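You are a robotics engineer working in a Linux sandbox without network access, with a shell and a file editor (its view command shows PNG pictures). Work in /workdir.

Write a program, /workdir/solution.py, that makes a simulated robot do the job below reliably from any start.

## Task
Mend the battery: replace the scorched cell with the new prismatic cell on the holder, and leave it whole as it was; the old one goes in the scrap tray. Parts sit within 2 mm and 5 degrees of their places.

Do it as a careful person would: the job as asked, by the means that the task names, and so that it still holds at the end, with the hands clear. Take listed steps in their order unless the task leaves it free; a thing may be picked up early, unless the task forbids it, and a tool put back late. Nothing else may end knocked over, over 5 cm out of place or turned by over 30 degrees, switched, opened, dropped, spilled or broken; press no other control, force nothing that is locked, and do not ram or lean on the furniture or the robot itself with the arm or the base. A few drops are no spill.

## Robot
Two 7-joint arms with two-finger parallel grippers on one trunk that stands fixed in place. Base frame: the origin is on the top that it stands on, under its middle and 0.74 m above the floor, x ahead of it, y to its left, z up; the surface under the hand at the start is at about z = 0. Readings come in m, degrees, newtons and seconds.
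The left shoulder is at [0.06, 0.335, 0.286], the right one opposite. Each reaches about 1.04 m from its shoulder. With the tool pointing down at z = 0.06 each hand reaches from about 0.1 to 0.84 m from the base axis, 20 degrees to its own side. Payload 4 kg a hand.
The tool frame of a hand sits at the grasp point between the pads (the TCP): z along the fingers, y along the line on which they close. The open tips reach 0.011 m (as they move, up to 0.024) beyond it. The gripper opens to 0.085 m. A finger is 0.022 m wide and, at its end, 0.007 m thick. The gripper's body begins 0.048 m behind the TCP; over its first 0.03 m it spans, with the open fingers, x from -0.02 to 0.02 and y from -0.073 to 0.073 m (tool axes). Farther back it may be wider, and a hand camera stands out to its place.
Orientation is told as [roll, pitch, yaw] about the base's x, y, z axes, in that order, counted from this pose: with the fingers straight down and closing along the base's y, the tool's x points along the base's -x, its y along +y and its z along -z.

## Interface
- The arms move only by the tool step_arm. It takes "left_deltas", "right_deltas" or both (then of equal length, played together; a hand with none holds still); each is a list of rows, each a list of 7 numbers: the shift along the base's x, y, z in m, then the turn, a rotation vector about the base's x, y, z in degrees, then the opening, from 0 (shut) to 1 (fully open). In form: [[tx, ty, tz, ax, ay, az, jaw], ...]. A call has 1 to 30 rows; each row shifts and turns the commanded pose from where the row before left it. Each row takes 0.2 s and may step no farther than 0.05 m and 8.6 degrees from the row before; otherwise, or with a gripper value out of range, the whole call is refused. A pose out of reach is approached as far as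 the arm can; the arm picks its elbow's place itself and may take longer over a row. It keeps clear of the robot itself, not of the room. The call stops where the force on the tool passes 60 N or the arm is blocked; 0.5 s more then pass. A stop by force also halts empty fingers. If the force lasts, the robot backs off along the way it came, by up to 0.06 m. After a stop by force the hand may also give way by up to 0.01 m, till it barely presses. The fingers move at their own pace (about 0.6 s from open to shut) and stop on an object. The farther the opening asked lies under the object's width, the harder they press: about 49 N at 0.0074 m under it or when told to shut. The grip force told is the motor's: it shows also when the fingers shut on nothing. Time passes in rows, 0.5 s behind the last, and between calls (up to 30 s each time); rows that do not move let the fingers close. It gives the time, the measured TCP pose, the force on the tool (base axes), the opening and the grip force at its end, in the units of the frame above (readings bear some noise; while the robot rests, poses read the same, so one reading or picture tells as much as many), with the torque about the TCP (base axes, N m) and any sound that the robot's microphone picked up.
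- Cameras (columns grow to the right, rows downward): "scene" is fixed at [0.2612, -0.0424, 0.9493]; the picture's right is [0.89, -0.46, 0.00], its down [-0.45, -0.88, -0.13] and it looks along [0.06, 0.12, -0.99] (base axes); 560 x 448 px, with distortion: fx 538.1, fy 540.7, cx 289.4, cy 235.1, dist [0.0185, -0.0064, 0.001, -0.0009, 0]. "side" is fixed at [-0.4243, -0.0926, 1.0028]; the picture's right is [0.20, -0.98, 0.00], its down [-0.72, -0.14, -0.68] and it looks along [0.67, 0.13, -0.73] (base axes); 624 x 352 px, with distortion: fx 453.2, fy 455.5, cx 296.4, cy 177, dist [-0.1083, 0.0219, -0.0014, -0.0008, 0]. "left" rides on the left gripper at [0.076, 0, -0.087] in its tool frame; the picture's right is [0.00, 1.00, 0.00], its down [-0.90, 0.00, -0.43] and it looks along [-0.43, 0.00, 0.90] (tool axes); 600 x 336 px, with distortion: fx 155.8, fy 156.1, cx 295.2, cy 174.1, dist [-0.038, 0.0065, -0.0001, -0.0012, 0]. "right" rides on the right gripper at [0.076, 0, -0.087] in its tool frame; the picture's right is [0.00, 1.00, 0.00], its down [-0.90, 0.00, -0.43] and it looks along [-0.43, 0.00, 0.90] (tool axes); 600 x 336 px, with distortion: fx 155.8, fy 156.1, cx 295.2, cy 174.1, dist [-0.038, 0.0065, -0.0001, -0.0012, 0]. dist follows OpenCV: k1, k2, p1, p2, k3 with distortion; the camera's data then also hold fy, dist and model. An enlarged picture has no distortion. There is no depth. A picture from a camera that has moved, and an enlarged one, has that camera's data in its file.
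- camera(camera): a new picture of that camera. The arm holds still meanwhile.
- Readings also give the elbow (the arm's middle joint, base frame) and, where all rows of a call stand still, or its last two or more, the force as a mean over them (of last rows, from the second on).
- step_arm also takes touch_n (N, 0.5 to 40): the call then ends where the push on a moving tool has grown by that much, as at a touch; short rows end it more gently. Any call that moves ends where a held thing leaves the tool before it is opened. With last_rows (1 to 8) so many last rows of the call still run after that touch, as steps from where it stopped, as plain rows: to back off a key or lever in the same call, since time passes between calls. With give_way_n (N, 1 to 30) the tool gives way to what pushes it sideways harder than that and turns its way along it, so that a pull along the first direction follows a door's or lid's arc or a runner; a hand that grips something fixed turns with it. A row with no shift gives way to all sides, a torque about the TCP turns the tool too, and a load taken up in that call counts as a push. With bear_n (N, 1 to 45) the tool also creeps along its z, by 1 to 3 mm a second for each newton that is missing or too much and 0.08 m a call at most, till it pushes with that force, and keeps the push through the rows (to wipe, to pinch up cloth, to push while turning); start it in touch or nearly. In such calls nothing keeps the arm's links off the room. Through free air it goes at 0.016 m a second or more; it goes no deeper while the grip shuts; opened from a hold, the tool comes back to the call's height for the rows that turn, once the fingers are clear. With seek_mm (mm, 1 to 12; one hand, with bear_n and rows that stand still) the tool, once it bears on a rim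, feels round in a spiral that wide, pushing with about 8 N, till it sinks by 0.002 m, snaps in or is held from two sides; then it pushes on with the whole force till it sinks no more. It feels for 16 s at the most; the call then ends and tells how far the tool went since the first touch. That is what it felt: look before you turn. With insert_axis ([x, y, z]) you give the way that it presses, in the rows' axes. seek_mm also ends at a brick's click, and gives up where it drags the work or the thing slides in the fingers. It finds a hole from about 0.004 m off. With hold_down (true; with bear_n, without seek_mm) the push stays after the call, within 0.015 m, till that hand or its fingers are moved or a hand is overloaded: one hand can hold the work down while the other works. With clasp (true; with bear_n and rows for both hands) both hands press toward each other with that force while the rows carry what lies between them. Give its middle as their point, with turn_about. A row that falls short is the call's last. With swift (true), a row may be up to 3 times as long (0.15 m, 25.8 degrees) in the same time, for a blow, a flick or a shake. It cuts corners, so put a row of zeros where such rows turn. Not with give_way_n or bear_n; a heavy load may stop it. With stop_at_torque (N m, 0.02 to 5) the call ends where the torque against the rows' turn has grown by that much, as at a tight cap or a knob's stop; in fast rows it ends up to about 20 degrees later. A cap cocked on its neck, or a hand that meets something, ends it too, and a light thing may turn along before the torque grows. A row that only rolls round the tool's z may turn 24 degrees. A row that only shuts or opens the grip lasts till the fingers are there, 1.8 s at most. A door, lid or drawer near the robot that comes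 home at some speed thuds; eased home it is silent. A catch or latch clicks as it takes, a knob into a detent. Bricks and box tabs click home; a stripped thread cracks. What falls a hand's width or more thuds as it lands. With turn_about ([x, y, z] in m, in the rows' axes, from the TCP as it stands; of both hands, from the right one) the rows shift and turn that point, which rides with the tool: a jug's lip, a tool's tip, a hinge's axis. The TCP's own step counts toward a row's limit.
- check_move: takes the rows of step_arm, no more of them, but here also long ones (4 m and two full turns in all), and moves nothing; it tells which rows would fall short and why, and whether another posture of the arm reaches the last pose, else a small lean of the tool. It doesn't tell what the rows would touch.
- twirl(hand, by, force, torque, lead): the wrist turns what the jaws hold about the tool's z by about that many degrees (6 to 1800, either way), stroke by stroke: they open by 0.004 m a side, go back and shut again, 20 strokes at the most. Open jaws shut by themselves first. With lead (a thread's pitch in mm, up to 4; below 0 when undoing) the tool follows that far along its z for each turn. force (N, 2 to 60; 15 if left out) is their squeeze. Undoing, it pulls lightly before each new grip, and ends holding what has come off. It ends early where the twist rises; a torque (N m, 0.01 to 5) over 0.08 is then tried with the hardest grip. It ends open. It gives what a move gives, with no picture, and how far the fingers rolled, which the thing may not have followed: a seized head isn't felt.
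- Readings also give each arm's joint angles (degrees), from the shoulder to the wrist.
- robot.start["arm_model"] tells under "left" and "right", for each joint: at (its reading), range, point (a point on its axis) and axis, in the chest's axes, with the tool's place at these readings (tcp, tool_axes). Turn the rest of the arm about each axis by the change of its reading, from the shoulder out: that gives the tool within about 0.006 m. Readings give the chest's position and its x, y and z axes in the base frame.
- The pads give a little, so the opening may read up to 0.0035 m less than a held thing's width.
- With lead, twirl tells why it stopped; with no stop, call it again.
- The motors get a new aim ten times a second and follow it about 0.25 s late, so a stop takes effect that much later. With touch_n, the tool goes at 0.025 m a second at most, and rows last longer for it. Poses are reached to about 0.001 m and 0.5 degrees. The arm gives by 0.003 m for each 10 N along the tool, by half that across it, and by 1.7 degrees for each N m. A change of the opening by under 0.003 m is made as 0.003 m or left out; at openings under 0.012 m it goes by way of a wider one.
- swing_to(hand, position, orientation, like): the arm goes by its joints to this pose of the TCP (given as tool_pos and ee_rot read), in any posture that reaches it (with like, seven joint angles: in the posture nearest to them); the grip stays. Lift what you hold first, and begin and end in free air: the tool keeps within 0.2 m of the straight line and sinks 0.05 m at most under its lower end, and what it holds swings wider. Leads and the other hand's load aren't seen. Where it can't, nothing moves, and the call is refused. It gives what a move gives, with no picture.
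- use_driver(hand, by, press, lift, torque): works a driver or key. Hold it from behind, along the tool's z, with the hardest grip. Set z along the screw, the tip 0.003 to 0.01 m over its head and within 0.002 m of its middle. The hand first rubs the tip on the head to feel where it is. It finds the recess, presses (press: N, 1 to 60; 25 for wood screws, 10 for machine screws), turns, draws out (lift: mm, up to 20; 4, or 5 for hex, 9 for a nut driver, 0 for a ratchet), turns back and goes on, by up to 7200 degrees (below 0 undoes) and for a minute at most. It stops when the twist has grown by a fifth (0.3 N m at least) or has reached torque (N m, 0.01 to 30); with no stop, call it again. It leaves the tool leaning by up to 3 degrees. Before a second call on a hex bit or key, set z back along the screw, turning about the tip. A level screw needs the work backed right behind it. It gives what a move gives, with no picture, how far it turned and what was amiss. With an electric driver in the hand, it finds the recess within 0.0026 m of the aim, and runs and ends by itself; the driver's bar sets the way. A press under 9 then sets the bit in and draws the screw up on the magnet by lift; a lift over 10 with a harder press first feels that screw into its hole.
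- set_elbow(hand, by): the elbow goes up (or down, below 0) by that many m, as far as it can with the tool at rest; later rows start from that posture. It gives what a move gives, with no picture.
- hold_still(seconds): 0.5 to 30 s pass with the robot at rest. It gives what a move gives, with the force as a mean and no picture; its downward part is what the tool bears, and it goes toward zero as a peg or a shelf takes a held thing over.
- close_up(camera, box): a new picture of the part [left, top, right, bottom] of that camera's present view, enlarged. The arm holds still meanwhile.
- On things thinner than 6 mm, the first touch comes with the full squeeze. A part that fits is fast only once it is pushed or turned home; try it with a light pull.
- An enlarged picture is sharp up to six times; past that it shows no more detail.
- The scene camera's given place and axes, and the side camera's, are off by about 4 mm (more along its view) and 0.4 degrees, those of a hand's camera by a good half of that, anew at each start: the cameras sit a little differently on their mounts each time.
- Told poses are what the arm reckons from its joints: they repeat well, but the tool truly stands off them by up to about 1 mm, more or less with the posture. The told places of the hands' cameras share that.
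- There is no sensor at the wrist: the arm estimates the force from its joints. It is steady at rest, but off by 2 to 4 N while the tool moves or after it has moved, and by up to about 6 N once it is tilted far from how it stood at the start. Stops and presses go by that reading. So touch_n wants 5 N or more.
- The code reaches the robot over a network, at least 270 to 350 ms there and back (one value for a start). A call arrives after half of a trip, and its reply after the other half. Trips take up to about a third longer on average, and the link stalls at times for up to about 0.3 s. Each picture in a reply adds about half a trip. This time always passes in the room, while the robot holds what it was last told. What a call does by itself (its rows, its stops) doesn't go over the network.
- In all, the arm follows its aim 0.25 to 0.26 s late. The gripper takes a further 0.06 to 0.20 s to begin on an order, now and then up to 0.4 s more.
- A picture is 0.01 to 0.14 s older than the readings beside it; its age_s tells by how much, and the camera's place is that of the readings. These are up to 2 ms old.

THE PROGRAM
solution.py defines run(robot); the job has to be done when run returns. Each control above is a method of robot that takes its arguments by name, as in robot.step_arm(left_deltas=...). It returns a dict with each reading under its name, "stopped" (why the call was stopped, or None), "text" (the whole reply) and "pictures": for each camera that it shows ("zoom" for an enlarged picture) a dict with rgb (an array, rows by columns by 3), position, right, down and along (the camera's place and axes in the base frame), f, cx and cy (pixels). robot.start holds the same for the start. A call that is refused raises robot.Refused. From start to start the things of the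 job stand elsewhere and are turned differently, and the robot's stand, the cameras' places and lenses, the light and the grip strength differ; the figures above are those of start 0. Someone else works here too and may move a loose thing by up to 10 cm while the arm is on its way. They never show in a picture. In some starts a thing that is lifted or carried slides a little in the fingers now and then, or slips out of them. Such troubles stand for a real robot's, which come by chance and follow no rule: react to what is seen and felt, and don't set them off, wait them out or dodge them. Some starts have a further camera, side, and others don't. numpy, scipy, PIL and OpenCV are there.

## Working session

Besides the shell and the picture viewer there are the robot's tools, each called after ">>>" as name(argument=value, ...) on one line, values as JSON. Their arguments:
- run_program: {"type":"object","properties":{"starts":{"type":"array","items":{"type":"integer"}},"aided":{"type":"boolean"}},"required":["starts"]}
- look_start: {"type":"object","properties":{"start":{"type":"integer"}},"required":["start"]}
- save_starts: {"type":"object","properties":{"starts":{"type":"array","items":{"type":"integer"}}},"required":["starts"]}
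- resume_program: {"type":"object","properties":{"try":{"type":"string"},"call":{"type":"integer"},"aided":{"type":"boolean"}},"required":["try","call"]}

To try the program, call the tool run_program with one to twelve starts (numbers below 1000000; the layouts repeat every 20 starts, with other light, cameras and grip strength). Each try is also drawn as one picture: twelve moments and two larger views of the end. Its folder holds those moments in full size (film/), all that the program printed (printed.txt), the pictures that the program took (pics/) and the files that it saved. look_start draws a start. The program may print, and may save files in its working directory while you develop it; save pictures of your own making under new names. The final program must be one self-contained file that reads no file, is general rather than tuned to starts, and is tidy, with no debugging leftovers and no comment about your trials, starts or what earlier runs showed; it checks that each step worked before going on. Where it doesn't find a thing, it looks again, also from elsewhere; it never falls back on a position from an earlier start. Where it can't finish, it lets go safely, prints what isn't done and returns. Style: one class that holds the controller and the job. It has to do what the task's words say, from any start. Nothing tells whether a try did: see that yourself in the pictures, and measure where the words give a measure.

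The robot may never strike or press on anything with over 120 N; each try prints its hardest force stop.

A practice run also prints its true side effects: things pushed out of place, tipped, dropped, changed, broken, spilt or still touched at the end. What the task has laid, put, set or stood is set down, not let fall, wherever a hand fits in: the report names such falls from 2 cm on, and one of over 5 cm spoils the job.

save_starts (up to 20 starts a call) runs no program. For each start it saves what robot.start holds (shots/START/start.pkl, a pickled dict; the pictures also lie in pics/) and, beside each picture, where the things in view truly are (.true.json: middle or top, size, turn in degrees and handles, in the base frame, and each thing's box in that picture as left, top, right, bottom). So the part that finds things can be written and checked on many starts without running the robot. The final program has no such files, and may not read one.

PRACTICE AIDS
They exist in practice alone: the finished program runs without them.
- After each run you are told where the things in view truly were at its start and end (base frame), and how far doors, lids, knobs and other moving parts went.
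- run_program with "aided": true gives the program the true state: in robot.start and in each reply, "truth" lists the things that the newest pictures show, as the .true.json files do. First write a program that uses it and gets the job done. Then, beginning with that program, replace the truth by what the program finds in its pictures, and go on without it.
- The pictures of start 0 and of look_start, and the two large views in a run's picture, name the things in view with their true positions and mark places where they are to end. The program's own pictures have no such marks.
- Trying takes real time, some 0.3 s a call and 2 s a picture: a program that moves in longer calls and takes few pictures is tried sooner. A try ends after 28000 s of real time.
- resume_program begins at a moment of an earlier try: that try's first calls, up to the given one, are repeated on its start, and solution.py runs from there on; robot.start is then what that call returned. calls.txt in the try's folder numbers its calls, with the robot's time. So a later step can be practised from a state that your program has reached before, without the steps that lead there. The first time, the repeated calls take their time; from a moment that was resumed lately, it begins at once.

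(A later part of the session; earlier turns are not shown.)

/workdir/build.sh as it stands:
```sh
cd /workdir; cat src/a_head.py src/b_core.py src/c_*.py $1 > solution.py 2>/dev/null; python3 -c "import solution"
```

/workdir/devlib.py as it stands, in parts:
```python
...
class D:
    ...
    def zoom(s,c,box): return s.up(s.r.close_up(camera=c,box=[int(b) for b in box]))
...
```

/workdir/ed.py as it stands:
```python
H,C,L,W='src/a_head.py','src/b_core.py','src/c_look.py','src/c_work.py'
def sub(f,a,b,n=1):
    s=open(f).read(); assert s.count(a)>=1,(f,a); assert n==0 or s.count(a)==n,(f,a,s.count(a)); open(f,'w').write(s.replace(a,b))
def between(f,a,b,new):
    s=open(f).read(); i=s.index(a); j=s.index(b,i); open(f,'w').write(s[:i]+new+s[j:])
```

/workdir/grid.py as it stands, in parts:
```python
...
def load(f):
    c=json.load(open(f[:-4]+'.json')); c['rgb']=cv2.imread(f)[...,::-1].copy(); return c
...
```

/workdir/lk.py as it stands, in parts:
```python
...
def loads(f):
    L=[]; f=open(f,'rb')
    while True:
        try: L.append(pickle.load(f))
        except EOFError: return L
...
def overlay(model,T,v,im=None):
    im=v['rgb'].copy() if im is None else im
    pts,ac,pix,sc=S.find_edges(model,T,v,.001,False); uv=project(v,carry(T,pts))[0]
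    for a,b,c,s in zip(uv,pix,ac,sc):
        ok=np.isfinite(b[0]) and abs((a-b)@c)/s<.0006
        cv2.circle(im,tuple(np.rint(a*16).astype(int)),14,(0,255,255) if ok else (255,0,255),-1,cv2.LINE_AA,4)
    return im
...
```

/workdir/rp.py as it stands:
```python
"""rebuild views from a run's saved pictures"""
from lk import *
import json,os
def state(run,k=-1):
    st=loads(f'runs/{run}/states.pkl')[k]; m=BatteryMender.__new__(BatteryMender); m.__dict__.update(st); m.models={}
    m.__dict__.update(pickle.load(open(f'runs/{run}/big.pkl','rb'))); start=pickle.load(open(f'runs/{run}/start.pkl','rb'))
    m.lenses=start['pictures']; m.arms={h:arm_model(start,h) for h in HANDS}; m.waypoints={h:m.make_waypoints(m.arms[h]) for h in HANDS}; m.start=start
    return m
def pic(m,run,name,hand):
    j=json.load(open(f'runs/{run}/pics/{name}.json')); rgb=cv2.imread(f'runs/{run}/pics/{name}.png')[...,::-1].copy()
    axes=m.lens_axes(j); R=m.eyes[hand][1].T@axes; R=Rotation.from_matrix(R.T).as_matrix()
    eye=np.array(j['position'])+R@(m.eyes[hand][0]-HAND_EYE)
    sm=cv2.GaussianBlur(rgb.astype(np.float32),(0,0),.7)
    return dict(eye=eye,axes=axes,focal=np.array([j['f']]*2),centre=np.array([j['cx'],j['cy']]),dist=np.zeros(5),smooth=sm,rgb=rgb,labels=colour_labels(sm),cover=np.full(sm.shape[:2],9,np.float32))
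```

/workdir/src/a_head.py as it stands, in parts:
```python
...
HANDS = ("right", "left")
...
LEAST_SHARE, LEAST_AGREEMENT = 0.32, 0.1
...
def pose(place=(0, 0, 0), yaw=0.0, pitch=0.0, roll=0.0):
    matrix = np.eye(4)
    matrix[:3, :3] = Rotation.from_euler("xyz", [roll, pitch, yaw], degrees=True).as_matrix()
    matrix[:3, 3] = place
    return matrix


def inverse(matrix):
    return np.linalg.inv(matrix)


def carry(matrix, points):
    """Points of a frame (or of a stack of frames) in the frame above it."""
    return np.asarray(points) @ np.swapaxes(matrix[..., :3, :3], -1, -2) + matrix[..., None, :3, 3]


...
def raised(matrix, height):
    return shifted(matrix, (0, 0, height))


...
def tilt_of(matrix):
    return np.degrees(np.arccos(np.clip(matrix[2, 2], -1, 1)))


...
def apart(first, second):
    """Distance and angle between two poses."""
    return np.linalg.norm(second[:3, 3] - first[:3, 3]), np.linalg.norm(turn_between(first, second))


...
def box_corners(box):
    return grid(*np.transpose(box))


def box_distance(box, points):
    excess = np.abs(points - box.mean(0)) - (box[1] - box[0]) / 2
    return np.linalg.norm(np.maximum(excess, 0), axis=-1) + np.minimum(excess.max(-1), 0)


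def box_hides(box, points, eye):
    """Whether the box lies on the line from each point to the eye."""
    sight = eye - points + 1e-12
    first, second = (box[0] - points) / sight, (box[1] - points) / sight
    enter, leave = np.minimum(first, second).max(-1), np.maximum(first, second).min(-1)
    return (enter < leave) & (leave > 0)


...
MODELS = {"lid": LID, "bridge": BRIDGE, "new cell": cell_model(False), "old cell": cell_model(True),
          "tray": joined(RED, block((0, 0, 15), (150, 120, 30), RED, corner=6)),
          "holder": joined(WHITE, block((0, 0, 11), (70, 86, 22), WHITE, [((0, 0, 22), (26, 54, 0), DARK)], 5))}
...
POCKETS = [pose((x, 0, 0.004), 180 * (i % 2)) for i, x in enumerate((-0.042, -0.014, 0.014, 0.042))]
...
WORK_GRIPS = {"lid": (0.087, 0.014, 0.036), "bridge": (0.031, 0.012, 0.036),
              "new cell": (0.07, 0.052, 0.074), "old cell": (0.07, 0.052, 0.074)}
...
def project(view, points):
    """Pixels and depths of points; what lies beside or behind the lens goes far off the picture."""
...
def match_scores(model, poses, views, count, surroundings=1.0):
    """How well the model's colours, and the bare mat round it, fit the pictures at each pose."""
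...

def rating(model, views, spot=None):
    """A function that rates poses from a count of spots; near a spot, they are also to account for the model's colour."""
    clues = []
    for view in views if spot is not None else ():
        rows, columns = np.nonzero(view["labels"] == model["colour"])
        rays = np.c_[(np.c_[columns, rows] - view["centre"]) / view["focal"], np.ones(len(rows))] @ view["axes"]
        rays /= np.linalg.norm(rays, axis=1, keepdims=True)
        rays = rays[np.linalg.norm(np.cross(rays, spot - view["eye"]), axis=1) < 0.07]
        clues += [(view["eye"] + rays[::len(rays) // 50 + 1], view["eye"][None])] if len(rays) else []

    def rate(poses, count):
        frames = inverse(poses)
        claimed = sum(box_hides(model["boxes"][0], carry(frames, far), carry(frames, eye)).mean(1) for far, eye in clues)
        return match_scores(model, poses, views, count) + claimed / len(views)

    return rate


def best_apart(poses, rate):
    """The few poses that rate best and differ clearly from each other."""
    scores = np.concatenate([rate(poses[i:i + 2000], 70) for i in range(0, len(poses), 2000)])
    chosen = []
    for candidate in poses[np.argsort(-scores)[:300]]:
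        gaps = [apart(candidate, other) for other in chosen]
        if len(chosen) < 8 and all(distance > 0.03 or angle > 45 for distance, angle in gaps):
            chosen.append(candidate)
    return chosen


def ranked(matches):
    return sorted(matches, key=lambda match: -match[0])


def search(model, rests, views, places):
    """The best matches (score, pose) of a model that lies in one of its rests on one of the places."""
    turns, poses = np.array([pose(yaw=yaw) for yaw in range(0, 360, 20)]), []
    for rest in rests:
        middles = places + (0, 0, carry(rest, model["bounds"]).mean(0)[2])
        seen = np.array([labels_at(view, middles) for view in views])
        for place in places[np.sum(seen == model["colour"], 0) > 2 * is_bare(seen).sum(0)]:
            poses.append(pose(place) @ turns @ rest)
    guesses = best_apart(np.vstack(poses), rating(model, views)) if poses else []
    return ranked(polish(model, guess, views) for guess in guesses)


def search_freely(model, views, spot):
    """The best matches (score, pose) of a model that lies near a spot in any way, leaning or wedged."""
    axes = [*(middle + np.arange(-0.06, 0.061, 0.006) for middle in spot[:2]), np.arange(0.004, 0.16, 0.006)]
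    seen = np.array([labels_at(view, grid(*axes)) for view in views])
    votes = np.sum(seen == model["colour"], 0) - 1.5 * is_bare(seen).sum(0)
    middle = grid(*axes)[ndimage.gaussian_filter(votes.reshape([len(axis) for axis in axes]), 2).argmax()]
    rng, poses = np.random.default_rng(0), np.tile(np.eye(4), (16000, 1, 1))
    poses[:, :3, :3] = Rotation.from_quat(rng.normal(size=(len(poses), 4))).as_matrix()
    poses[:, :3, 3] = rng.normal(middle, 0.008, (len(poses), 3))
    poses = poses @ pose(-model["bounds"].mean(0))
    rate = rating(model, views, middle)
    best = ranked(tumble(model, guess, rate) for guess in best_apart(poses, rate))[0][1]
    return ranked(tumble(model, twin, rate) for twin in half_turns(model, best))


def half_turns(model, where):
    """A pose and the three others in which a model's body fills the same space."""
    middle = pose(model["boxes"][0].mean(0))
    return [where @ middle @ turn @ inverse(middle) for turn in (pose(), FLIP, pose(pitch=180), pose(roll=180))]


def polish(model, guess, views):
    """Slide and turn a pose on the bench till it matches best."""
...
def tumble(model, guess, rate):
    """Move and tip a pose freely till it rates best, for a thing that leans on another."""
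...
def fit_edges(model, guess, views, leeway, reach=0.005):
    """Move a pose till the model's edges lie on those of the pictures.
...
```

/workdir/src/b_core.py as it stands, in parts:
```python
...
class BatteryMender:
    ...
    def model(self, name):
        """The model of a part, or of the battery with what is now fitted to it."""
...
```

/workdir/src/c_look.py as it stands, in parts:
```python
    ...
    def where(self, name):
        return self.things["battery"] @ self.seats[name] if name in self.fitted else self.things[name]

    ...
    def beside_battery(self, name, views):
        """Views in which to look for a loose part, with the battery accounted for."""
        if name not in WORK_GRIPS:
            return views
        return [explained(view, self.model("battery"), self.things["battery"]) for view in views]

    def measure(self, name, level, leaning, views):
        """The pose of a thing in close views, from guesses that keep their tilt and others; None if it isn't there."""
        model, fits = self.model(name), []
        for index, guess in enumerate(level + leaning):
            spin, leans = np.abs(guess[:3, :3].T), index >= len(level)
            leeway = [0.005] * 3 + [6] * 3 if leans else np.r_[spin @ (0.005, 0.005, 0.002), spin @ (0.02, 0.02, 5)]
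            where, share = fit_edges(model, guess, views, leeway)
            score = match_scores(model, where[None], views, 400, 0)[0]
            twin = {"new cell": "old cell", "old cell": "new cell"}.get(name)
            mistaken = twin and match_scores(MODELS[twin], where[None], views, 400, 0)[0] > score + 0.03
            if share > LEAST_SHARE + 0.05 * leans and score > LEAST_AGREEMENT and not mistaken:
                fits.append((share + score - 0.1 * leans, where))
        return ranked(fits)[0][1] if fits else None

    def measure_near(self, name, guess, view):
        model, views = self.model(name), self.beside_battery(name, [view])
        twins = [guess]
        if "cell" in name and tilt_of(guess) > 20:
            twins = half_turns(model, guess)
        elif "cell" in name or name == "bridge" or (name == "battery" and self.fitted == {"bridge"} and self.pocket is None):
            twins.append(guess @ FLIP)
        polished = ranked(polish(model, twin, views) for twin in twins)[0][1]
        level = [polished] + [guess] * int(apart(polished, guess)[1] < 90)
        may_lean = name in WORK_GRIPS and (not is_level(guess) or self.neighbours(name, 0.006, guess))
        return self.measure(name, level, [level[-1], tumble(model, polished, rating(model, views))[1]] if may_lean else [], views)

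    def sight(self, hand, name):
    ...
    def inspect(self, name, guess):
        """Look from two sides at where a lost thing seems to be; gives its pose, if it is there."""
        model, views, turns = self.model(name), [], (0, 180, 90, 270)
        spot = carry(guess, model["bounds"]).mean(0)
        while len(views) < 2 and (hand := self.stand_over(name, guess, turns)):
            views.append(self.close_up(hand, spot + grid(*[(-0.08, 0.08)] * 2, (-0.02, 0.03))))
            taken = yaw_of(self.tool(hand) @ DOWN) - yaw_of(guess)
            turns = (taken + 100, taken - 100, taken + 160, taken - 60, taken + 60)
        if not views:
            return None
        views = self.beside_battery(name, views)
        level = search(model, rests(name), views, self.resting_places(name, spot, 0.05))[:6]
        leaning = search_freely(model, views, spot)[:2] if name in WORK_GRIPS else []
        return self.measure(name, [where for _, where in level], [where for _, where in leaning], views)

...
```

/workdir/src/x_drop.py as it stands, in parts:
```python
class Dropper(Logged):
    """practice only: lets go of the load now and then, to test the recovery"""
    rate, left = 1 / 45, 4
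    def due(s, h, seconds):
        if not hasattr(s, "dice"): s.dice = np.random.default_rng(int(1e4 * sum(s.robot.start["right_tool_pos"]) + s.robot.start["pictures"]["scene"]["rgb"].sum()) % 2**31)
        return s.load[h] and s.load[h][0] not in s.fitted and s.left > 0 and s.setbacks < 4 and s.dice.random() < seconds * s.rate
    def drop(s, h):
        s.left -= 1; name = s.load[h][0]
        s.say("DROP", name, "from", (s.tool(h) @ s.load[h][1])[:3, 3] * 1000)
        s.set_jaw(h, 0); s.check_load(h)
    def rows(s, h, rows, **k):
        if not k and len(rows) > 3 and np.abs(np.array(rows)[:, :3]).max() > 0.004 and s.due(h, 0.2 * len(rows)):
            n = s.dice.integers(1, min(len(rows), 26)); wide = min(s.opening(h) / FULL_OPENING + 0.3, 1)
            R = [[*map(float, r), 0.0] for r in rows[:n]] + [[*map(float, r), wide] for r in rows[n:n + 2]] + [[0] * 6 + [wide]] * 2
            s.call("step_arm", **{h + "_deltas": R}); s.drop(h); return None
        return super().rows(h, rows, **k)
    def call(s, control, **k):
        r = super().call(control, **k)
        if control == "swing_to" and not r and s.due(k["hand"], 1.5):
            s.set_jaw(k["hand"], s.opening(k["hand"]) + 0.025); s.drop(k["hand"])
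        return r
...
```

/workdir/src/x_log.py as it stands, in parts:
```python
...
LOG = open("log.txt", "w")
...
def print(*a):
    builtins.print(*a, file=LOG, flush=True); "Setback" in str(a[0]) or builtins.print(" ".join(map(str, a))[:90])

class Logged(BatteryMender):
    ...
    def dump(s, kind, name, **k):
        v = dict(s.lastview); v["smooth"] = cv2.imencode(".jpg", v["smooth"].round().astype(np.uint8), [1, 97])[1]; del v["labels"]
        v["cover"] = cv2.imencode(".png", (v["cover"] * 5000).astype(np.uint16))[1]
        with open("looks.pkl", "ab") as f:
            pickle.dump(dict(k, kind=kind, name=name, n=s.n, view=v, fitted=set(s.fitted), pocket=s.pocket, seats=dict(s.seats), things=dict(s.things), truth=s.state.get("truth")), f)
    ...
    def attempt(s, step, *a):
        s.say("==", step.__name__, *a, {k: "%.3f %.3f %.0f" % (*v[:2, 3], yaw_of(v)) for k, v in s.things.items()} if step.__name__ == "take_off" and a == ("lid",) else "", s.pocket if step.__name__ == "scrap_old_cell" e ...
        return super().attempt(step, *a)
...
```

View /workdir/v/a.png

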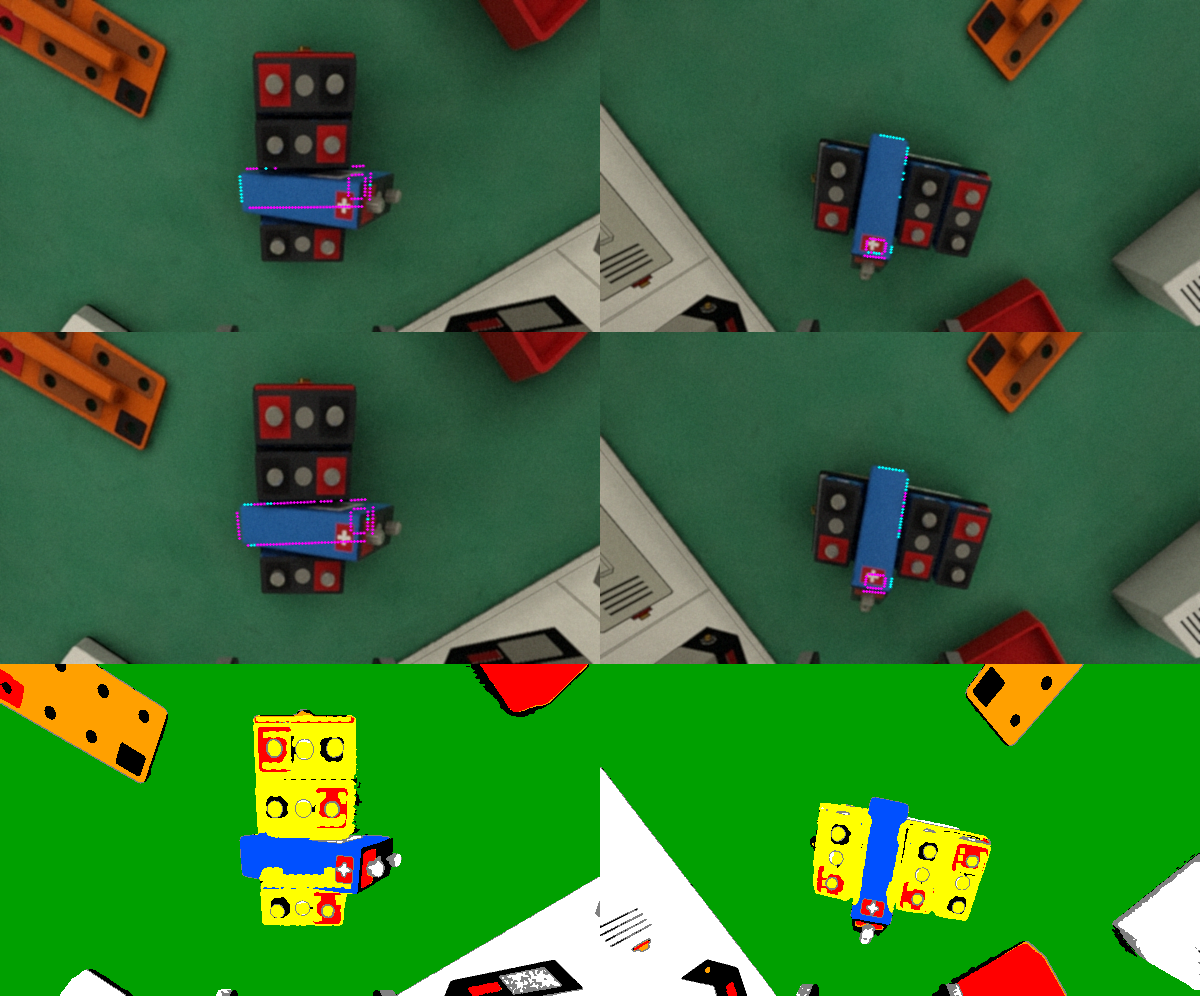

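```bash
cd /workdir && cat > t6.py <<'EOF'
from rp import *
run='023_start22'; m=state(run,-3)
views=[pic(m,run,n,h) for n,h in (('216_zoom','right'),('218_zoom','right'))]
name='new cell'; model=MODELS[name]
V=m.beside_battery(name,views)
T=pose((.361,-.017,.069),-92,0,-59)@pose(-model['bounds'].mean(0)); print(T[:3,2])
rate=rating(model,V,np.array([.361,-.017,.069]))
print(rate(T[None],300),match_scores(model,T[None],V,300),match_scores(model,T[None],V,300,0))
ims=[overlay(model,T,v) for v in V]
w2,sh=fit_edges(model,T,V,[.005]*3+[6]*3); print(sh,carry(w2,model['bounds']).mean(0)*1000,tilt_of(w2),rate(w2[None],300))
ims+=[overlay(model,w2,v) for v in V]
s,w=tumble(model,T,rate); print(s,carry(w,model['bounds']).mean(0)*1000,tilt_of(w))
cv2.imwrite('v/a.png',np.vstack([np.hstack(ims[i:i+2]) for i in range(0,len(ims),2)])[...,::-1])
EOF
OMP_NUM_THREADS=1 python3 t6.py
```

```text
[ 0.86 -0.03  0.52]
[1.46] [0.5] [0.63]
0.5850340136054422 [360.18 -16.64  70.74] 57.70055377232441 [1.46]
1.5028140323645718 [360.62 -16.55  69.22] 61.1795478961052
```

View /workdir/v/a.png

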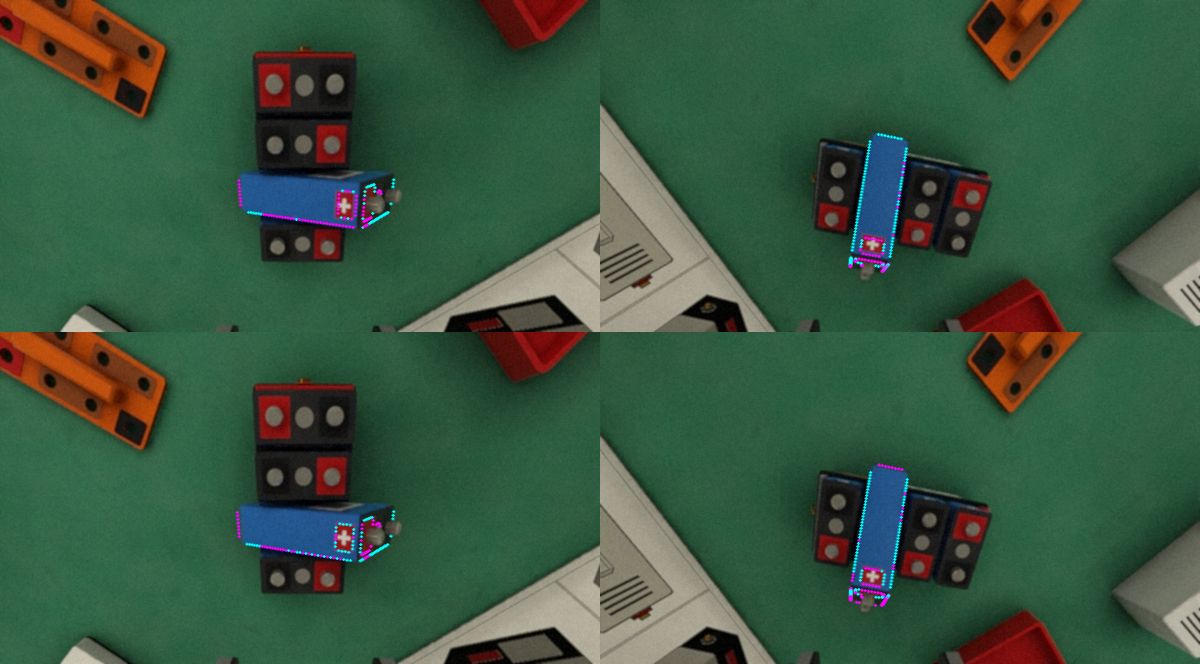

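```bash
cd /workdir && python3 - <<'EOF'
from ed import *
between(H,'def best_apart(poses, rate):','def ranked','''def best_apart(poses, scores, count, distance, angle):
    """A count of the poses that score best and differ from each other by some distance or angle."""
    chosen = []
    for candidate in poses[np.argsort(-scores)[:300]]:
        if len(chosen) < count and all(np.any(np.greater(apart(candidate, other), (distance, angle))) for other in chosen):
            chosen.append(candidate)
    return chosen


''')
sub(H,'''        frames = inverse(poses)
''','''        if len(poses) > 2000:
            return np.r_[rate(poses[:2000], count), rate(poses[2000:], count)]
        frames = inverse(poses)
''')
between(H,'    guesses = best_apart(np.vstack(poses), rating(model, views))','def search_freely','''    if not poses:
        return []
    poses = np.vstack(poses)
    guesses = best_apart(poses, rating(model, views)(poses, 70), 8, 0.03, 45)
    return ranked(polish(model, guess, views) for guess in guesses)


''')
between(H,'    best = ranked(tumble(model, guess, rate) for guess in best_apart','def half_turns','''    twins = [np.array(half_turns(model, guess)) for guess in best_apart(poses, rate(poses, 70), 20, 0.015, 25)]
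    return ranked(tumble(model, each[rate(each, 300).argmax()], rate) for each in twins)


''')
EOF
sh build.sh; grep -n "inspect new cell \[349" runs/023_start22/log.txt | cut -c1-40; ls runs/023_start22/pics | grep zoom.png | awk -F_ '$1>205' | tr '\n' ' '
cat > t5.py <<'EOF'
from rp import *
run='023_start22'; m=state(run,-3)
name='new cell'; model=MODELS[name]
T=pose((.361,-.017,.069),-92,0,-59)@pose(-model['bounds'].mean(0))
P=sorted(f[-12:-4] for f in glob.glob(f'runs/{run}/pics/*zoom.png'))
for a,b in zip(P,P[1:]):
    if a<'213': continue
    views=[pic(m,run,n,'right') for n in (a,b)]
    if any(abs(project(v,T[:3,3])[0][0]-300)>80 or abs(project(v,T[:3,3])[0][1]-168)>90 or v['focal'][0]>330 and a!='216_zoom' and 0 for v in views) or int(b[:3])-int(a[:3])>5 or np.abs(views[0]['axes']-views[1]['axes']).max()<.3: continue
    V=m.beside_battery(name,views)
    spot=carry(raised(m.things['battery']@m.seats[name],.02),model['bounds']).mean(0)
    t=time.time(); L=search_freely(model,V,spot); print(a,b,time.time()-t)
    for s,w in L[:8]:
        w2,sh=fit_edges(model,w,V,[.005]*3+[6]*3)
        print('   %.2f %4.1f %5.1f | share %.2f %4.1f %5.1f'%(s,1000*np.linalg.norm(carry(w,model['bounds']).mean(0)-(.361,-.017,.069)),apart(w,T)[1],sh,1000*np.linalg.norm(carry(w2,model['bounds']).mean(0)-(.361,-.017,.069)),apart(w2,T)[1]))
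EOF
OMP_NUM_THREADS=1 python3 t5.py
```

```text
44:[183 336s] inspect new cell [349.8 -1
52:[257 525s] inspect new cell [349.8 -1
59:[329 700s] inspect new cell [349.8 -1
67:[406 896s] inspect new cell [349.8 -1
212_zoom.png 216_zoom.png 218_zoom.png 242_zoom.png 245_zoom.png 277_zoom.png 279_zoom.png 285_zoom.png 289_zoom.png 291_zoom.png 293_zoom.png 299_zoom.png 318_zoom.png 320_zoom.png 355_zoom.png 357_zoom.png 363_zoom.png 367_zoom.png 369_zoom.png 372_zoom.png 374_zoom.png 394_zoom.png 401_zoom.png 431_zoom.png 433_zoom.png 439_zoom.png 444_zoom.png 446_zoom.png 452_zoom.png 455_zoom.png 216_zoom 218_zoom 6.0728185176849365
   1.50  1.7   3.0 | share 0.60  2.0   0.6
   1.48 20.8  22.7 | share 0.24 25.8  24.4
   1.46 17.0  14.6 | share 0.36 18.3  15.4
   1.46 17.4  16.2 | share 0.25 18.0  17.3
   1.43 20.0 173.8 | share 0.24 18.6 175.3
   1.43 17.4 170.8 | share 0.29 17.1 171.9
   1.43 21.9 174.5 | share 0.25 23.9 175.7
   1.41 13.5 173.8 | share 0.26 12.4 174.3
372_zoom 374_zoom 5.459759712219238
   1.42  2.5   1.2 | share 0.61  1.1   1.4
   1.42 44.5 174.2 | share 0.22 43.2 174.8
   1.41  5.3   4.4 | share 0.60  1.2   1.4
   1.40 39.6 133.7 | share 0.28 38.5 133.7
   1.40 56.2 174.2 | share 0.24 54.8 173.4
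   1.39 56.9 132.2 | share 0.30 56.7 131.9
   1.37 14.0 170.4 | share 0.24 11.7 173.8
   1.35 36.0 163.2 | share 0.17 36.6 163.8
452_zoom 455_zoom 5.902923107147217
   1.40 18.6  12.2 | share 0.23 22.0  11.7
   1.39 19.0  19.4 | share 0.18 18.7  19.1
   1.35 18.3 135.5 | share 0.49 21.1 138.6
   1.34 10.2 179.7 | share 0.29 11.3 179.0
   1.29 15.2 178.0 | share 0.24 13.9 178.8
   1.28 22.1 179.0 | share 0.34 21.3 177.3
   1.28 26.3 124.5 | share 0.09 23.8 124.5
   1.28 25.2 123.4 | share 0.09 23.0 123.5
```

```bash
cd /workdir && python3 - <<'EOF'
from ed import *
between(H,'def rating(model, views, spot=None):','def best_apart','''def sinking(model, poses, solid):
    """How deep a part at each of some poses would sink into the bench or over some solid points."""
    body = model["boxes"][0]
    gaps = np.hstack([box_distance(body, carry(inverse(poses), solid)), carry(poses, box_corners(body))[..., 2]])
    return np.maximum(-gaps.min(1) - 0.002, 0)


def free_rating(model, views, spot, solid):
    """A function that scores any poses near a spot: they are to account for the model's colour there and not sink in."""
    clues, solid = [], solid[np.linalg.norm(solid - spot, axis=1) < 0.08][::3]
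    for view in views:
        rows, columns = np.nonzero(view["labels"] == model["colour"])
        rays = np.c_[(np.c_[columns, rows] - view["centre"]) / view["focal"], np.ones(len(rows))] @ view["axes"]
        rays /= np.linalg.norm(rays, axis=1, keepdims=True)
        rays = rays[np.linalg.norm(np.cross(rays, spot - view["eye"]), axis=1) < 0.07]
        clues += [(view["eye"] + rays[::len(rays) // 50 + 1], view["eye"][None])] if len(rays) else []

    def rate(poses, count):
        frames, body = inverse(poses), model["boxes"][0]
        claimed = sum(box_hides(body, carry(frames, far), carry(frames, eye)).mean(1) for far, eye in clues)
        return match_scores(model, poses, views, count) + claimed / len(views) - 40 * sinking(model, poses, solid)

    return rate


''')
between(H,'def best_apart(poses, scores','def ranked','''def best_apart(poses, rate, count, distance, angle):
    """A count of the poses that rate best and differ from each other by some distance or angle."""
    scores, chosen = np.concatenate([rate(poses[i:i + 2000]) for i in range(0, len(poses), 2000)]), []
    for candidate in poses[np.argsort(-scores)[:300]]:
        gaps = [apart(candidate, other) for other in chosen]
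        if len(chosen) < count and all(gap[0] > distance or gap[1] > angle for gap in gaps):
            chosen.append(candidate)
    return chosen


''')
sub(H,'''    poses = np.vstack(poses)
    guesses = best_apart(poses, rating(model, views)(poses, 70), 8, 0.03, 45)
''','''    guesses = best_apart(np.vstack(poses), lambda some: match_scores(model, some, views, 70), 8, 0.03, 45)
''')
sub(H,'def search_freely(model, views, spot):','def search_freely(model, views, spot, solid):')
between(H,'    rate = rating(model, views, middle)','def half_turns','''    rate = free_rating(model, views, middle, solid)
    twins = [np.array(half_turns(model, guess)) for guess in best_apart(poses, lambda some: rate(some, 70), 20, 0.015, 25)]
    return ranked(tumble(model, each[rate(each, 300).argmax()], rate) for each in twins)


''')
sub(L,'''    def measure(self, name, level, leaning, views):''','''    def solid_points(self, name):
        """Points of the battery that cannot lie inside a loose part; the lid is hollow."""
        if name not in WORK_GRIPS or name == "lid":
            return np.zeros((0, 3))
        points = self.model("battery")["spots"][:, :3]
        if self.pocket is not None:
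            points = points[np.any(np.abs(points - POCKETS[self.pocket][:3, 3])[:, :2] > (0.013, 0.027), axis=1)]
        return carry(self.things["battery"], points)

    def measure(self, name, level, leaning, views):''')
sub(L,'''            if share > LEAST_SHARE + 0.05 * leans and score > LEAST_AGREEMENT and not mistaken:
''','''            sunk = sinking(model, where[None], self.solid_points(name))[0] > 0.004
            if share > LEAST_SHARE + 0.05 * leans and score > LEAST_AGREEMENT and not mistaken and not sunk:
''')
sub(L,'''        return self.measure(name, level, [level[-1], tumble(model, polished, rating(model, views))[1]] if may_lean else [], views)
''','''        if not may_lean:
            return self.measure(name, level, [], views)
        rate = free_rating(model, views, carry(guess, model["bounds"]).mean(0), self.solid_points(name))
        return self.measure(name, level, [level[-1], tumble(model, polished, rate)[1]], views)
''')
sub(L,'search_freely(model, views, spot)[:2]','search_freely(model, views, spot, self.solid_points(name))[:6]')
sub('t5.py','search_freely(model,V,spot)','search_freely(model,V,spot,m.solid_points(name))')
sub('t5.py','L[:8]','L[:6]')
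EOF
sh build.sh; OMP_NUM_THREADS=1 python3 t5.py
```

```text
216_zoom 218_zoom 7.40103006362915
   1.51  1.1   3.0 | share 0.59  2.2   1.4
   1.50  1.7   3.0 | share 0.60  2.0   0.6
   1.50  4.5   1.6 | share 0.59  1.1   1.5
   1.49  4.9   3.7 | share 0.58  2.5   1.5
   1.47  3.1   5.8 | share 0.60  2.6   1.3
   1.41  1.6 175.0 | share 0.46  2.3 179.5
372_zoom 374_zoom 7.22780179977417
   1.38 20.9 139.1 | share 0.36 21.4 139.5
   1.35  3.4 179.9 | share 0.43  1.5 178.9
   1.33  1.8 176.1 | share 0.42  1.3 179.1
   1.32 21.6 177.3 | share 0.32 20.3 176.5
   1.32 29.3 114.3 | share 0.25 28.2 113.3
   1.31 33.1 116.9 | share 0.22 30.4 117.2
452_zoom 455_zoom 7.411057233810425
   1.43  3.3   5.9 | share 0.40 12.3   0.4
   1.41  4.5   4.6 | share 0.38 13.4   3.2
   1.39 11.3   2.1 | share 0.37 13.6   3.3
   1.36  8.2  31.0 | share 0.27  7.3  30.4
   1.34 10.1 178.1 | share 0.44  9.4 177.2
   1.34  4.4 177.5 | share 0.22  6.6 176.4
```

```bash
cd /workdir && python3 - <<'EOF'
from ed import *
between(H,'    twins = [np.array(half_turns(model, guess))','def half_turns','''    guesses = best_apart(poses, lambda some: rate(some, 70), 20, 0.015, 25)
    best = ranked(tumble(model, guess, rate) for guess in guesses)[:3]
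    return ranked(tumble(model, twin, rate) for _, guess in best for twin in half_turns(model, guess))


''')
sub('t5.py','''    V=m.beside_battery(name,views)
''','''    views=[max((pic(m,run,n,h) for h in HANDS),key=lambda v:fit_edges(model,T,m.beside_battery(name,[v]),[.0005]*3+[.5]*3)[1]) for n in (a,b)]
    V=m.beside_battery(name,views)
''')
open('t5.py','a').write('''    w=m.measure(name,[],[w for _,w in L[:6]],V); print('  ->',w is not None and (1000*np.linalg.norm(carry(w,model['bounds']).mean(0)-(.361,-.017,.069)),apart(w,T)[1]))
''')
sub('t5.py',"abs(project(v,T[:3,3])[0][0]-300)>80 or abs(project(v,T[:3,3])[0][1]-168)>90","abs(project(v,T[:3,3])[0][0]-300)>150 or abs(project(v,T[:3,3])[0][1]-168)>130")
EOF
sh build.sh; OMP_NUM_THREADS=1 python3 t5.py
```

```text
216_zoom 218_zoom 10.449140071868896
   1.50  3.5   1.6 | share 0.60  1.6   1.1
   1.49  4.9   3.7 | share 0.58  2.5   1.5
   1.49  3.1   5.6 | share 0.59  2.4   1.4
   1.42  0.8 179.9 | share 0.48  2.7 179.6
   1.41  2.4 178.1 | share 0.47  2.5 179.6
   1.41  4.6 179.8 | share 0.45  2.6 178.9
  -> (np.float64(1.5573951978039982), np.float64(1.0835611509164567))
372_zoom 374_zoom 10.609243869781494
   1.42  6.7   2.9 | share 0.65  0.7   0.8
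   1.39  8.5   4.2 | share 0.58  1.3   1.3
   1.38 20.9 139.1 | share 0.36 21.4 139.5
   1.37 10.4   2.5 | share 0.66  0.6   0.9
   1.36 19.6 176.2 | share 0.41 19.1 176.0
   1.36 22.0 140.2 | share 0.31 21.6 139.7
  -> (np.float64(0.6037749146017536), np.float64(0.9279544019554744))
452_zoom 455_zoom 10.598698616027832
   1.48  3.9   2.2 | share 0.51  5.4   1.0
   1.46  1.7   3.0 | share 0.55  5.8   0.7
   1.46  4.3   1.8 | share 0.50  5.2   1.0
   1.40  6.0 177.9 | share 0.50  4.4 178.8
   1.39  5.3 175.4 | share 0.41  8.2 178.4
   1.38  3.2 176.1 | share 0.50  5.3 179.8
  -> (np.float64(5.837369175200916), np.float64(0.7085252023624161))
```

```bash
cd /workdir && cat t.py | head -40; cat src/x_res18.py; python3 -c "
from lk import *
print([(s['n'],s['setbacks']) for s in loads('runs/023_start22/states.pkl')]); print(loads('runs/023_start22/states.pkl')[0].keys())"
```

```text
from lk import *
import collections
_f=S.fit_edges; SH=[]
def fe(*a,**k):
    r=_f(*a,**k); SH.append(round(float(r[1]),2)); return r
S.fit_edges=fe
E=collections.defaultdict(list)
for l in looks(want=lambda l:l['kind']==sys.argv[1]):
    v=unpack(l); SH.clear(); m=mender(l)
    if l['kind']=='load': T=S.fit_in_hand(MODELS[l['name']],l['tool'],l['held'],v); G=l['tool']@l['held']; old=l['tool']@l['result']
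    else: T=m.measure_near(l['name'],l['guess'],v); G=l['guess']; old=l['result']
    e=err(l,T) if T is not None else None
    sc=match_scores(m.model(l['name']),(G if T is None else T)[None],[v],400,0)[0]
    if e is not None: E[l['name']].append(np.r_[e,max(SH),sc])
    if e is None or np.linalg.norm(e[:3])>3.5 or abs(e[3])>2 or abs(e[4])>2.5 or max(SH)<.45 or sc<.2: print(l['run'],l['n'],l['name'],SH,'sc %.2f'%sc,'err',e,'| guess',err(l,G),'| old',old is not None and err(l,old),flush=True)
for k,e in E.items(): e=np.array(e); print(k,len(e),'rms',np.sqrt((e[:,:5]**2).mean(0)),'share',np.percentile(e[:,5],[0,10,50]),'score',np.percentile(e[:,6],[0,10,50]))

class Proxy:
    def __init__(s, robot, start): s.robot, s.start = robot, start
    def __getattr__(s, k): return getattr(s.robot, k)
def loads(f):
    L = []; f = open(f, "rb")
    while True:
        try: L.append(pickle.load(f))
        except EOFError: return L
def run(robot):
    m = Logged(Proxy(robot, pickle.load(open("/workdir/shots/18/start.pkl", "rb"))))
    m.state.update(robot.start)
    d = pickle.load(open("/workdir/shots/18/map.pkl", "rb")); m.room = d["room"].astype(np.float32); m.elbow_room = d["elbow_room"]; m.bench = d["elbow_room"] > 0
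    L = loads("/workdir/runs/018_start18/looks.pkl")[-1]
    m.things, m.fitted, m.pocket, m.seats = L["things"], L["fitted"], L["pocket"], L["seats"]; m.things["bridge"] = L["result"]
    try:
        for h in HANDS: m.calibrate(h)
        m.attempt(m.fit, "bridge")
    except Exception: builtins.print(traceback.format_exc()); builtins.print(traceback.format_exc(), file=LOG, flush=True)
[(34, 0), (70, 0), (109, 0), (111, 0), (153, 0), (170, 1), (238, 2), (312, 3), (385, 4), (406, 5), (406, 6), (406, 7), (406, 8), (406, 9), (406, 10), (406, 11)]
dict_keys(['eyes', 'jaw', 'load', 'holder', 'hold_exit', 'setbacks', 'chance', 'sounds', 'nudge', 'last_seen', 'fallen', 'cell_is_tight', 'things', 'fitted', 'pocket', 'seats', 'n', 'dice', 'state'])
```

```bash
cd /workdir && cat > src/x_res.py <<'EOF'

class Proxy:
    def __init__(s, robot, start): s.robot, s.start = robot, start
    def __getattr__(s, k): return getattr(s.robot, k)
def loads(f):
    L = []; f = open(f, "rb")
    while True:
        try: L.append(pickle.load(f))
        except EOFError: return L
def run(robot):
    name, n, first = open("/workdir/res.txt").read().split()
    d = "/workdir/runs/" + name + "/"
    start = pickle.load(open(d + "start.pkl", "rb")); pickle.dump(start, open("start.pkl", "wb"))
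    m = Logged(Proxy(robot, start))
    st = [s for s in loads(d + "states.pkl") if s["n"] == int(n)][0]
    m.state.update(st.pop("state")); m.state.update(robot.start); vars(m).update(st); vars(m).update(pickle.load(open(d + "big.pkl", "rb")))
    steps = [(m.take_off, "lid"), (m.take_off, "bridge"), (m.find_scorched_cell,), (m.scrap_old_cell,), (m.fit, "new cell"), (m.fit, "bridge"), (m.fit, "lid"), (m.clear_hands,)]
    try:
        a, b = map(int, first.split(":"))
        for step in steps[a:b]:
            if not m.attempt(*step): print("Not done", step); break
    except Exception: builtins.print(traceback.format_exc()); builtins.print(traceback.format_exc(), file=LOG, flush=True)
EOF
sh build.sh; (OMP_NUM_THREADS=1 timeout 550 python3 t.py look > o1.txt 2>&1 &) ; sleep 3; echo "023_start22 170 4:5" > res.txt; sh build.sh "src/x_log.py src/x_res.py"
```

```text
(no output)
```

>>> resume_program(try="023_start22", call=170, aided=true)

```text
start 22: the program ran to its end; ended at 438 s after 69 calls; force stops 0; side effects: none; picture: runs/024_start22/film.png
truly, at the start (base frame, m): battery case middle [0.348, 0.0, 0.031], turned -91.0 degrees; prismatic cell middle [0.247, -0.091, 0.044], turned -164.0 degrees; battery case lid middle [0.348, 0.0, 0.087], turned -91.0 degrees; scrap tray top [0.509, 0.156, 0.004], turned -135.0 degrees; leaflet middle [0.53, -0.213, 0.133], turned -145.0 degrees; scrap tray middle [0.509, 0.156, 0.015], turned -135.0 degrees; holder middle [0.148, -0.177, 0.011], turned -135.0 degrees
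truly, at the end (base frame, m): battery case middle [0.35, -0.002, 0.031], turned -92.0 degrees; prismatic cell middle [0.351, 0.039, 0.048], turned -92.0 degrees; prismatic cell middle [0.35, 0.012, 0.048], turned 88.0 degrees; prismatic cell middle [0.349, -0.016, 0.048], turned -92.0 degrees; prismatic cell middle [0.348, -0.045, 0.048], turned 88.0 degrees; contact bridge middle [0.2, 0.079, 0.01], turned -32.0 degrees; battery case lid middle [0.349, 0.279, 0.039], turned -32.0 degrees; scorched cell middle [0.509, 0.154, 0.048], turned -91.0 degrees; scrap tray top [0.51, 0.156, 0.004], turned -135.0 degrees; leaflet middle [0.53, -0.213, 0.133], turned -145.0 degrees; scrap tray middle [0.51, 0.156, 0.015], turned -135.0 degrees; holder middle [0.148, -0.177, 0.011], turned -135.0 degrees
```

```bash
cd /workdir && cut -c1-220 runs/024_start22/log.txt; cut -c1-220 o1.txt
```

```text
[170 322s] == fit new cell  
[183 336s] inspect new cell [349.8 -15.9  23.6] [0.02, 0.08, 0.06, 0.06, 0.02, 0.04, 0.71, 0.67, 0.67, 0.43, 0.32, 0.41] d[-0.   0.4 -2.1] yaw-0.2 tilt57.6/59.0
[183 336s] find_again new cell (array([323.9, -15. ,  43.3]), 58, ('battery',), 'd[-0.   0.4 -2.1] yaw-0.2 tilt57.6/59.0') TRUE [([0.352, 0.039, 0.048], -92.0, 0), ([0.35, 0.012, 0.048], 88.0, 0), ([0.361, -0.017, 0.069]
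[187 357s] look new cell [0.65, 0.65, 0.65, 0.67] moved 4.5 d[ 2.3 -0.   1.6] yaw-0.2 tilt57.6/59.0
[193 366s] close right new cell 24.1 lean 20 [-1.2  0.5  1.9] 44.1
[194 366s] load right new cell [0.48, 0.48, 0.44, 0.48, 0.47]  slid [-0.1  0.1  0. ] [ 0.  -0.2 -0. ] d[2.2 0.2 1.5] yaw-0.2 tilt57.8/59.0
[197 373s] load right new cell [0.91, 0.91, 0.9, 0.77, 0.55]  slid [-2.1 -0.1  1.3] [-0.  -0.7 -0. ] d[-1.1  0.8  0.1] yaw-1.0 tilt1.0/1.0
[202 382s] lower right new cell 0.0 [0.8 0.4] [-4.4 -0.7 -0.7] at 0.46 -0.01
[205 386s] look new cell [0.85, 0.85] moved 1.0 d[-1.5  0.6  0.6] yaw0.1 tilt0.0/0.0
[209 394s] look new cell [0.87, 0.92] moved 2.0 d[0.2 1.2 1.6] yaw0.2 tilt0.0/0.0
[215 403s] close right new cell 52.2 lean 0 [-2.2 -0.5  0.1] 44.4
[216 403s] load right new cell [0.83, 0.83, 0.4, 0.8, 0.82]  slid [-0.7  0.2 -0.5] [ 0.  -0.8  0. ] d[0.9 1.1 2.1] yaw0.2 tilt0.8/0.0
[219 408s] look battery [0.49, 0.49] moved 0.6 d[ 0.1  1.7 -0.4] yaw-0.4 tilt0.0/0.0
[220 408s] load right new cell [0.81, 0.81, 0.31, 0.85, 0.79]  slid [-0.  -0.   0.6] [0.  0.3 0. ] d[-0.3  0.8  1.2] yaw0.1 tilt0.3/1.0
[221 411s]     z right 184.0 [ 1.2 -0.2 -1.9] [1.7 0.4 2.1]
[225 415s] load right new cell [0.8, 0.8, 0.32, 0.8, 0.8]  slid [ 0.  -0.   0.1] [-0.  0.  0.] d[0.4 1.6 1. ] yaw-0.3 tilt0.2/0.0
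[226 417s]     z right 183.9 [-2.7 -0.7 -2.5] [1.8 0.3 2. ]
[231 427s] lower right new cell 1.8 [-0.3  0.4] [ 0.  -0.8 -0.9] at 0.35 -0.02
[232 428s]     z right 76.2 [-0.4 -1.6  3.7] [1.8 0.3 2.1]
[233 429s]     z right 76.2 [-0.8 -2.6  8.4] [1.9 0.4 2.1]
[234 430s]     z right 76.2 [-1.6 -3.7 12.9] [1.8 0.3 2.1]
[235 432s]     z right 76.2 [-2.1 -4.4 17.1] [1.9 0.4 2.1]
[236 433s]     z right 76.2 [ 0.2 -0.1  3.6] [1.8 0.3 2.1]
[239 437s] look battery [0.69, 0.69] moved 0.6 d[0.  0.5 0.1] yaw-0.6 tilt0.0/0.0
018_start15 236 bridge [0.09, 0.11, 0.03] sc -0.07 err None | guess [196.07  46.41  84.51  50.16   0.  ] | old False
022_start20 65 lid [0.95, 0.95, 0.98, 0.99] sc 0.61 err [ 0.45 -0.41  1.25  0.    3.  ] | guess [-1.37  2.13  1.1   0.    3.  ] | old [ 0.45 -0.41  1.27  0.    3.  ]
022_start20 267 lid [0.93, 0.93, 1.0, 1.0] sc 0.66 err [-0.07 -0.36  2.19  0.    3.  ] | guess [-1.37  0.13  1.1   0.    3.  ] | old [-0.06 -0.36  2.2   0.    3.  ]
022_start20 276 lid [0.94, 0.94, 1.0, 1.0] sc 0.43 err [-1.14 -1.22  1.    0.    3.02] | guess [-0.06 -0.36  2.2   0.    3.  ] | old [-1.15 -1.21  1.02  0.    3.  ]
022_start20 298 lid [0.33, 0.68] sc 0.55 err [ 3.4  12.52 -0.25  0.    0.  ] | guess [-1. 10.  0.  0. -0.] | old [ 3.37 12.51 -0.25  0.    0.  ]
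022_start20 303 lid [0.03, 0.28] sc 0.65 err None | guess [ 3.37 12.51 -0.25  0.    0.  ] | old False
022_start20 365 battery [0.4, 0.4] sc 0.72 err [ 0.4   0.41 -0.52  0.17  0.  ] | guess [ 0.11 -0.5  -2.01  0.51  0.  ] | old [ 0.4   0.4  -0.53  0.16  0.  ]
022_start23 163 tray [0.82, 0.81] sc 0.18 err [0.31 0.55 2.19 0.13 0.  ] | guess [ 1.18 -0.43  2.24  0.02  0.  ] | old [0.25 0.52 1.97 0.17 0.  ]
022_start23 167 tray [0.0, 0.0] sc 0.22 err None | guess [0.25 0.52 1.97 0.17 0.  ] | old False
022_start23 177 tray [0.0, 0.0] sc 0.23 err None | guess [ 0.59  0.8   0.81 -0.24  0.  ] | old False
022_start23 189 tray [0.0, 0.0] sc 0.21 err None | guess [ 0.26 -0.32  1.11 -0.29  0.  ] | old False
022_start23 199 tray [0.08, 0.0] sc 0.30 err None | guess [ 0.12 -0.52  1.09 -0.21  0.  ] | old False
022_start23 214 tray [0.06, 0.11] sc 0.21 err None | guess [ 0.4   0.9   0.87 -0.19  0.  ] | old False
022_start23 229 tray [0.01, 0.0] sc 0.30 err None | guess [ 0.46  0.53  1.05 -0.27  0.  ] | old False
022_start23 244 tray [0.05, 0.0] sc 0.29 err None | guess [-0.11 -0.24  1.06 -0.29  0.  ] | old False
022_start32 143 tray [0.77, 0.59] sc 0.68 err [ 1.44  4.08  1.   -0.7   0.  ] | guess [-5. -0. -0. -0.  0.] | old [ 1.41  4.08  1.14 -0.69  0.  ]
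022_start33 245 new cell [0.09, 0.0] sc 0.15 err None | guess [-18. -19.  32.   0.  90.] | old False
023_start22 152 old cell [0.46, 0.47, 0.47] sc 0.34 err [  0.33   0.13   0.19 179.99   0.  ] | guess [ 1.  0. -0.  0.  0.] | old [ 0.3  -0.29  0.86 -0.64  0.  ]
023_start23 237 bridge [0.32] sc 0.13 err [  22.09  -26.51    0.15 -179.98    0.  ] | guess [ 25.64 -45.66   1.3    0.93   0.  ] | old False
battery 189 rms [0.72 0.64 0.6  0.45 0.  ] share [0.4  0.57 0.67] score [0.27 0.32 0.45]
lid 33 rms [0.86 2.27 0.95 0.27 0.91] share [0.57 0.61 0.71] score [0.32 0.61 0.74]
bridge 39 rms [ 3.59  4.3   0.63 28.82  0.41] share [0.32 0.91 0.98] score [0.13 0.69 0.71]
tray 36 rms [0.88 1.04 1.72 0.29 0.  ] share [0.68 0.83 0.98] score [0.18 0.54 0.66]
old cell 15 rms [ 0.52  0.53  1.27 46.47  0.63] share [0.47 0.66 0.79] score [0.34 0.45 0.53]
new cell 39 rms [0.82 0.83 0.96 0.35 0.  ] share [0.59 0.74 0.87] score [0.61 0.63 0.66]
```

```bash
cd /workdir && sed -i 's|rate, left = 1 / 45, 4|rate, left = 1 / 22, 3|' src/x_drop.py && sh build.sh "src/x_log.py src/x_drop.py"
```

```text
(no output)
```

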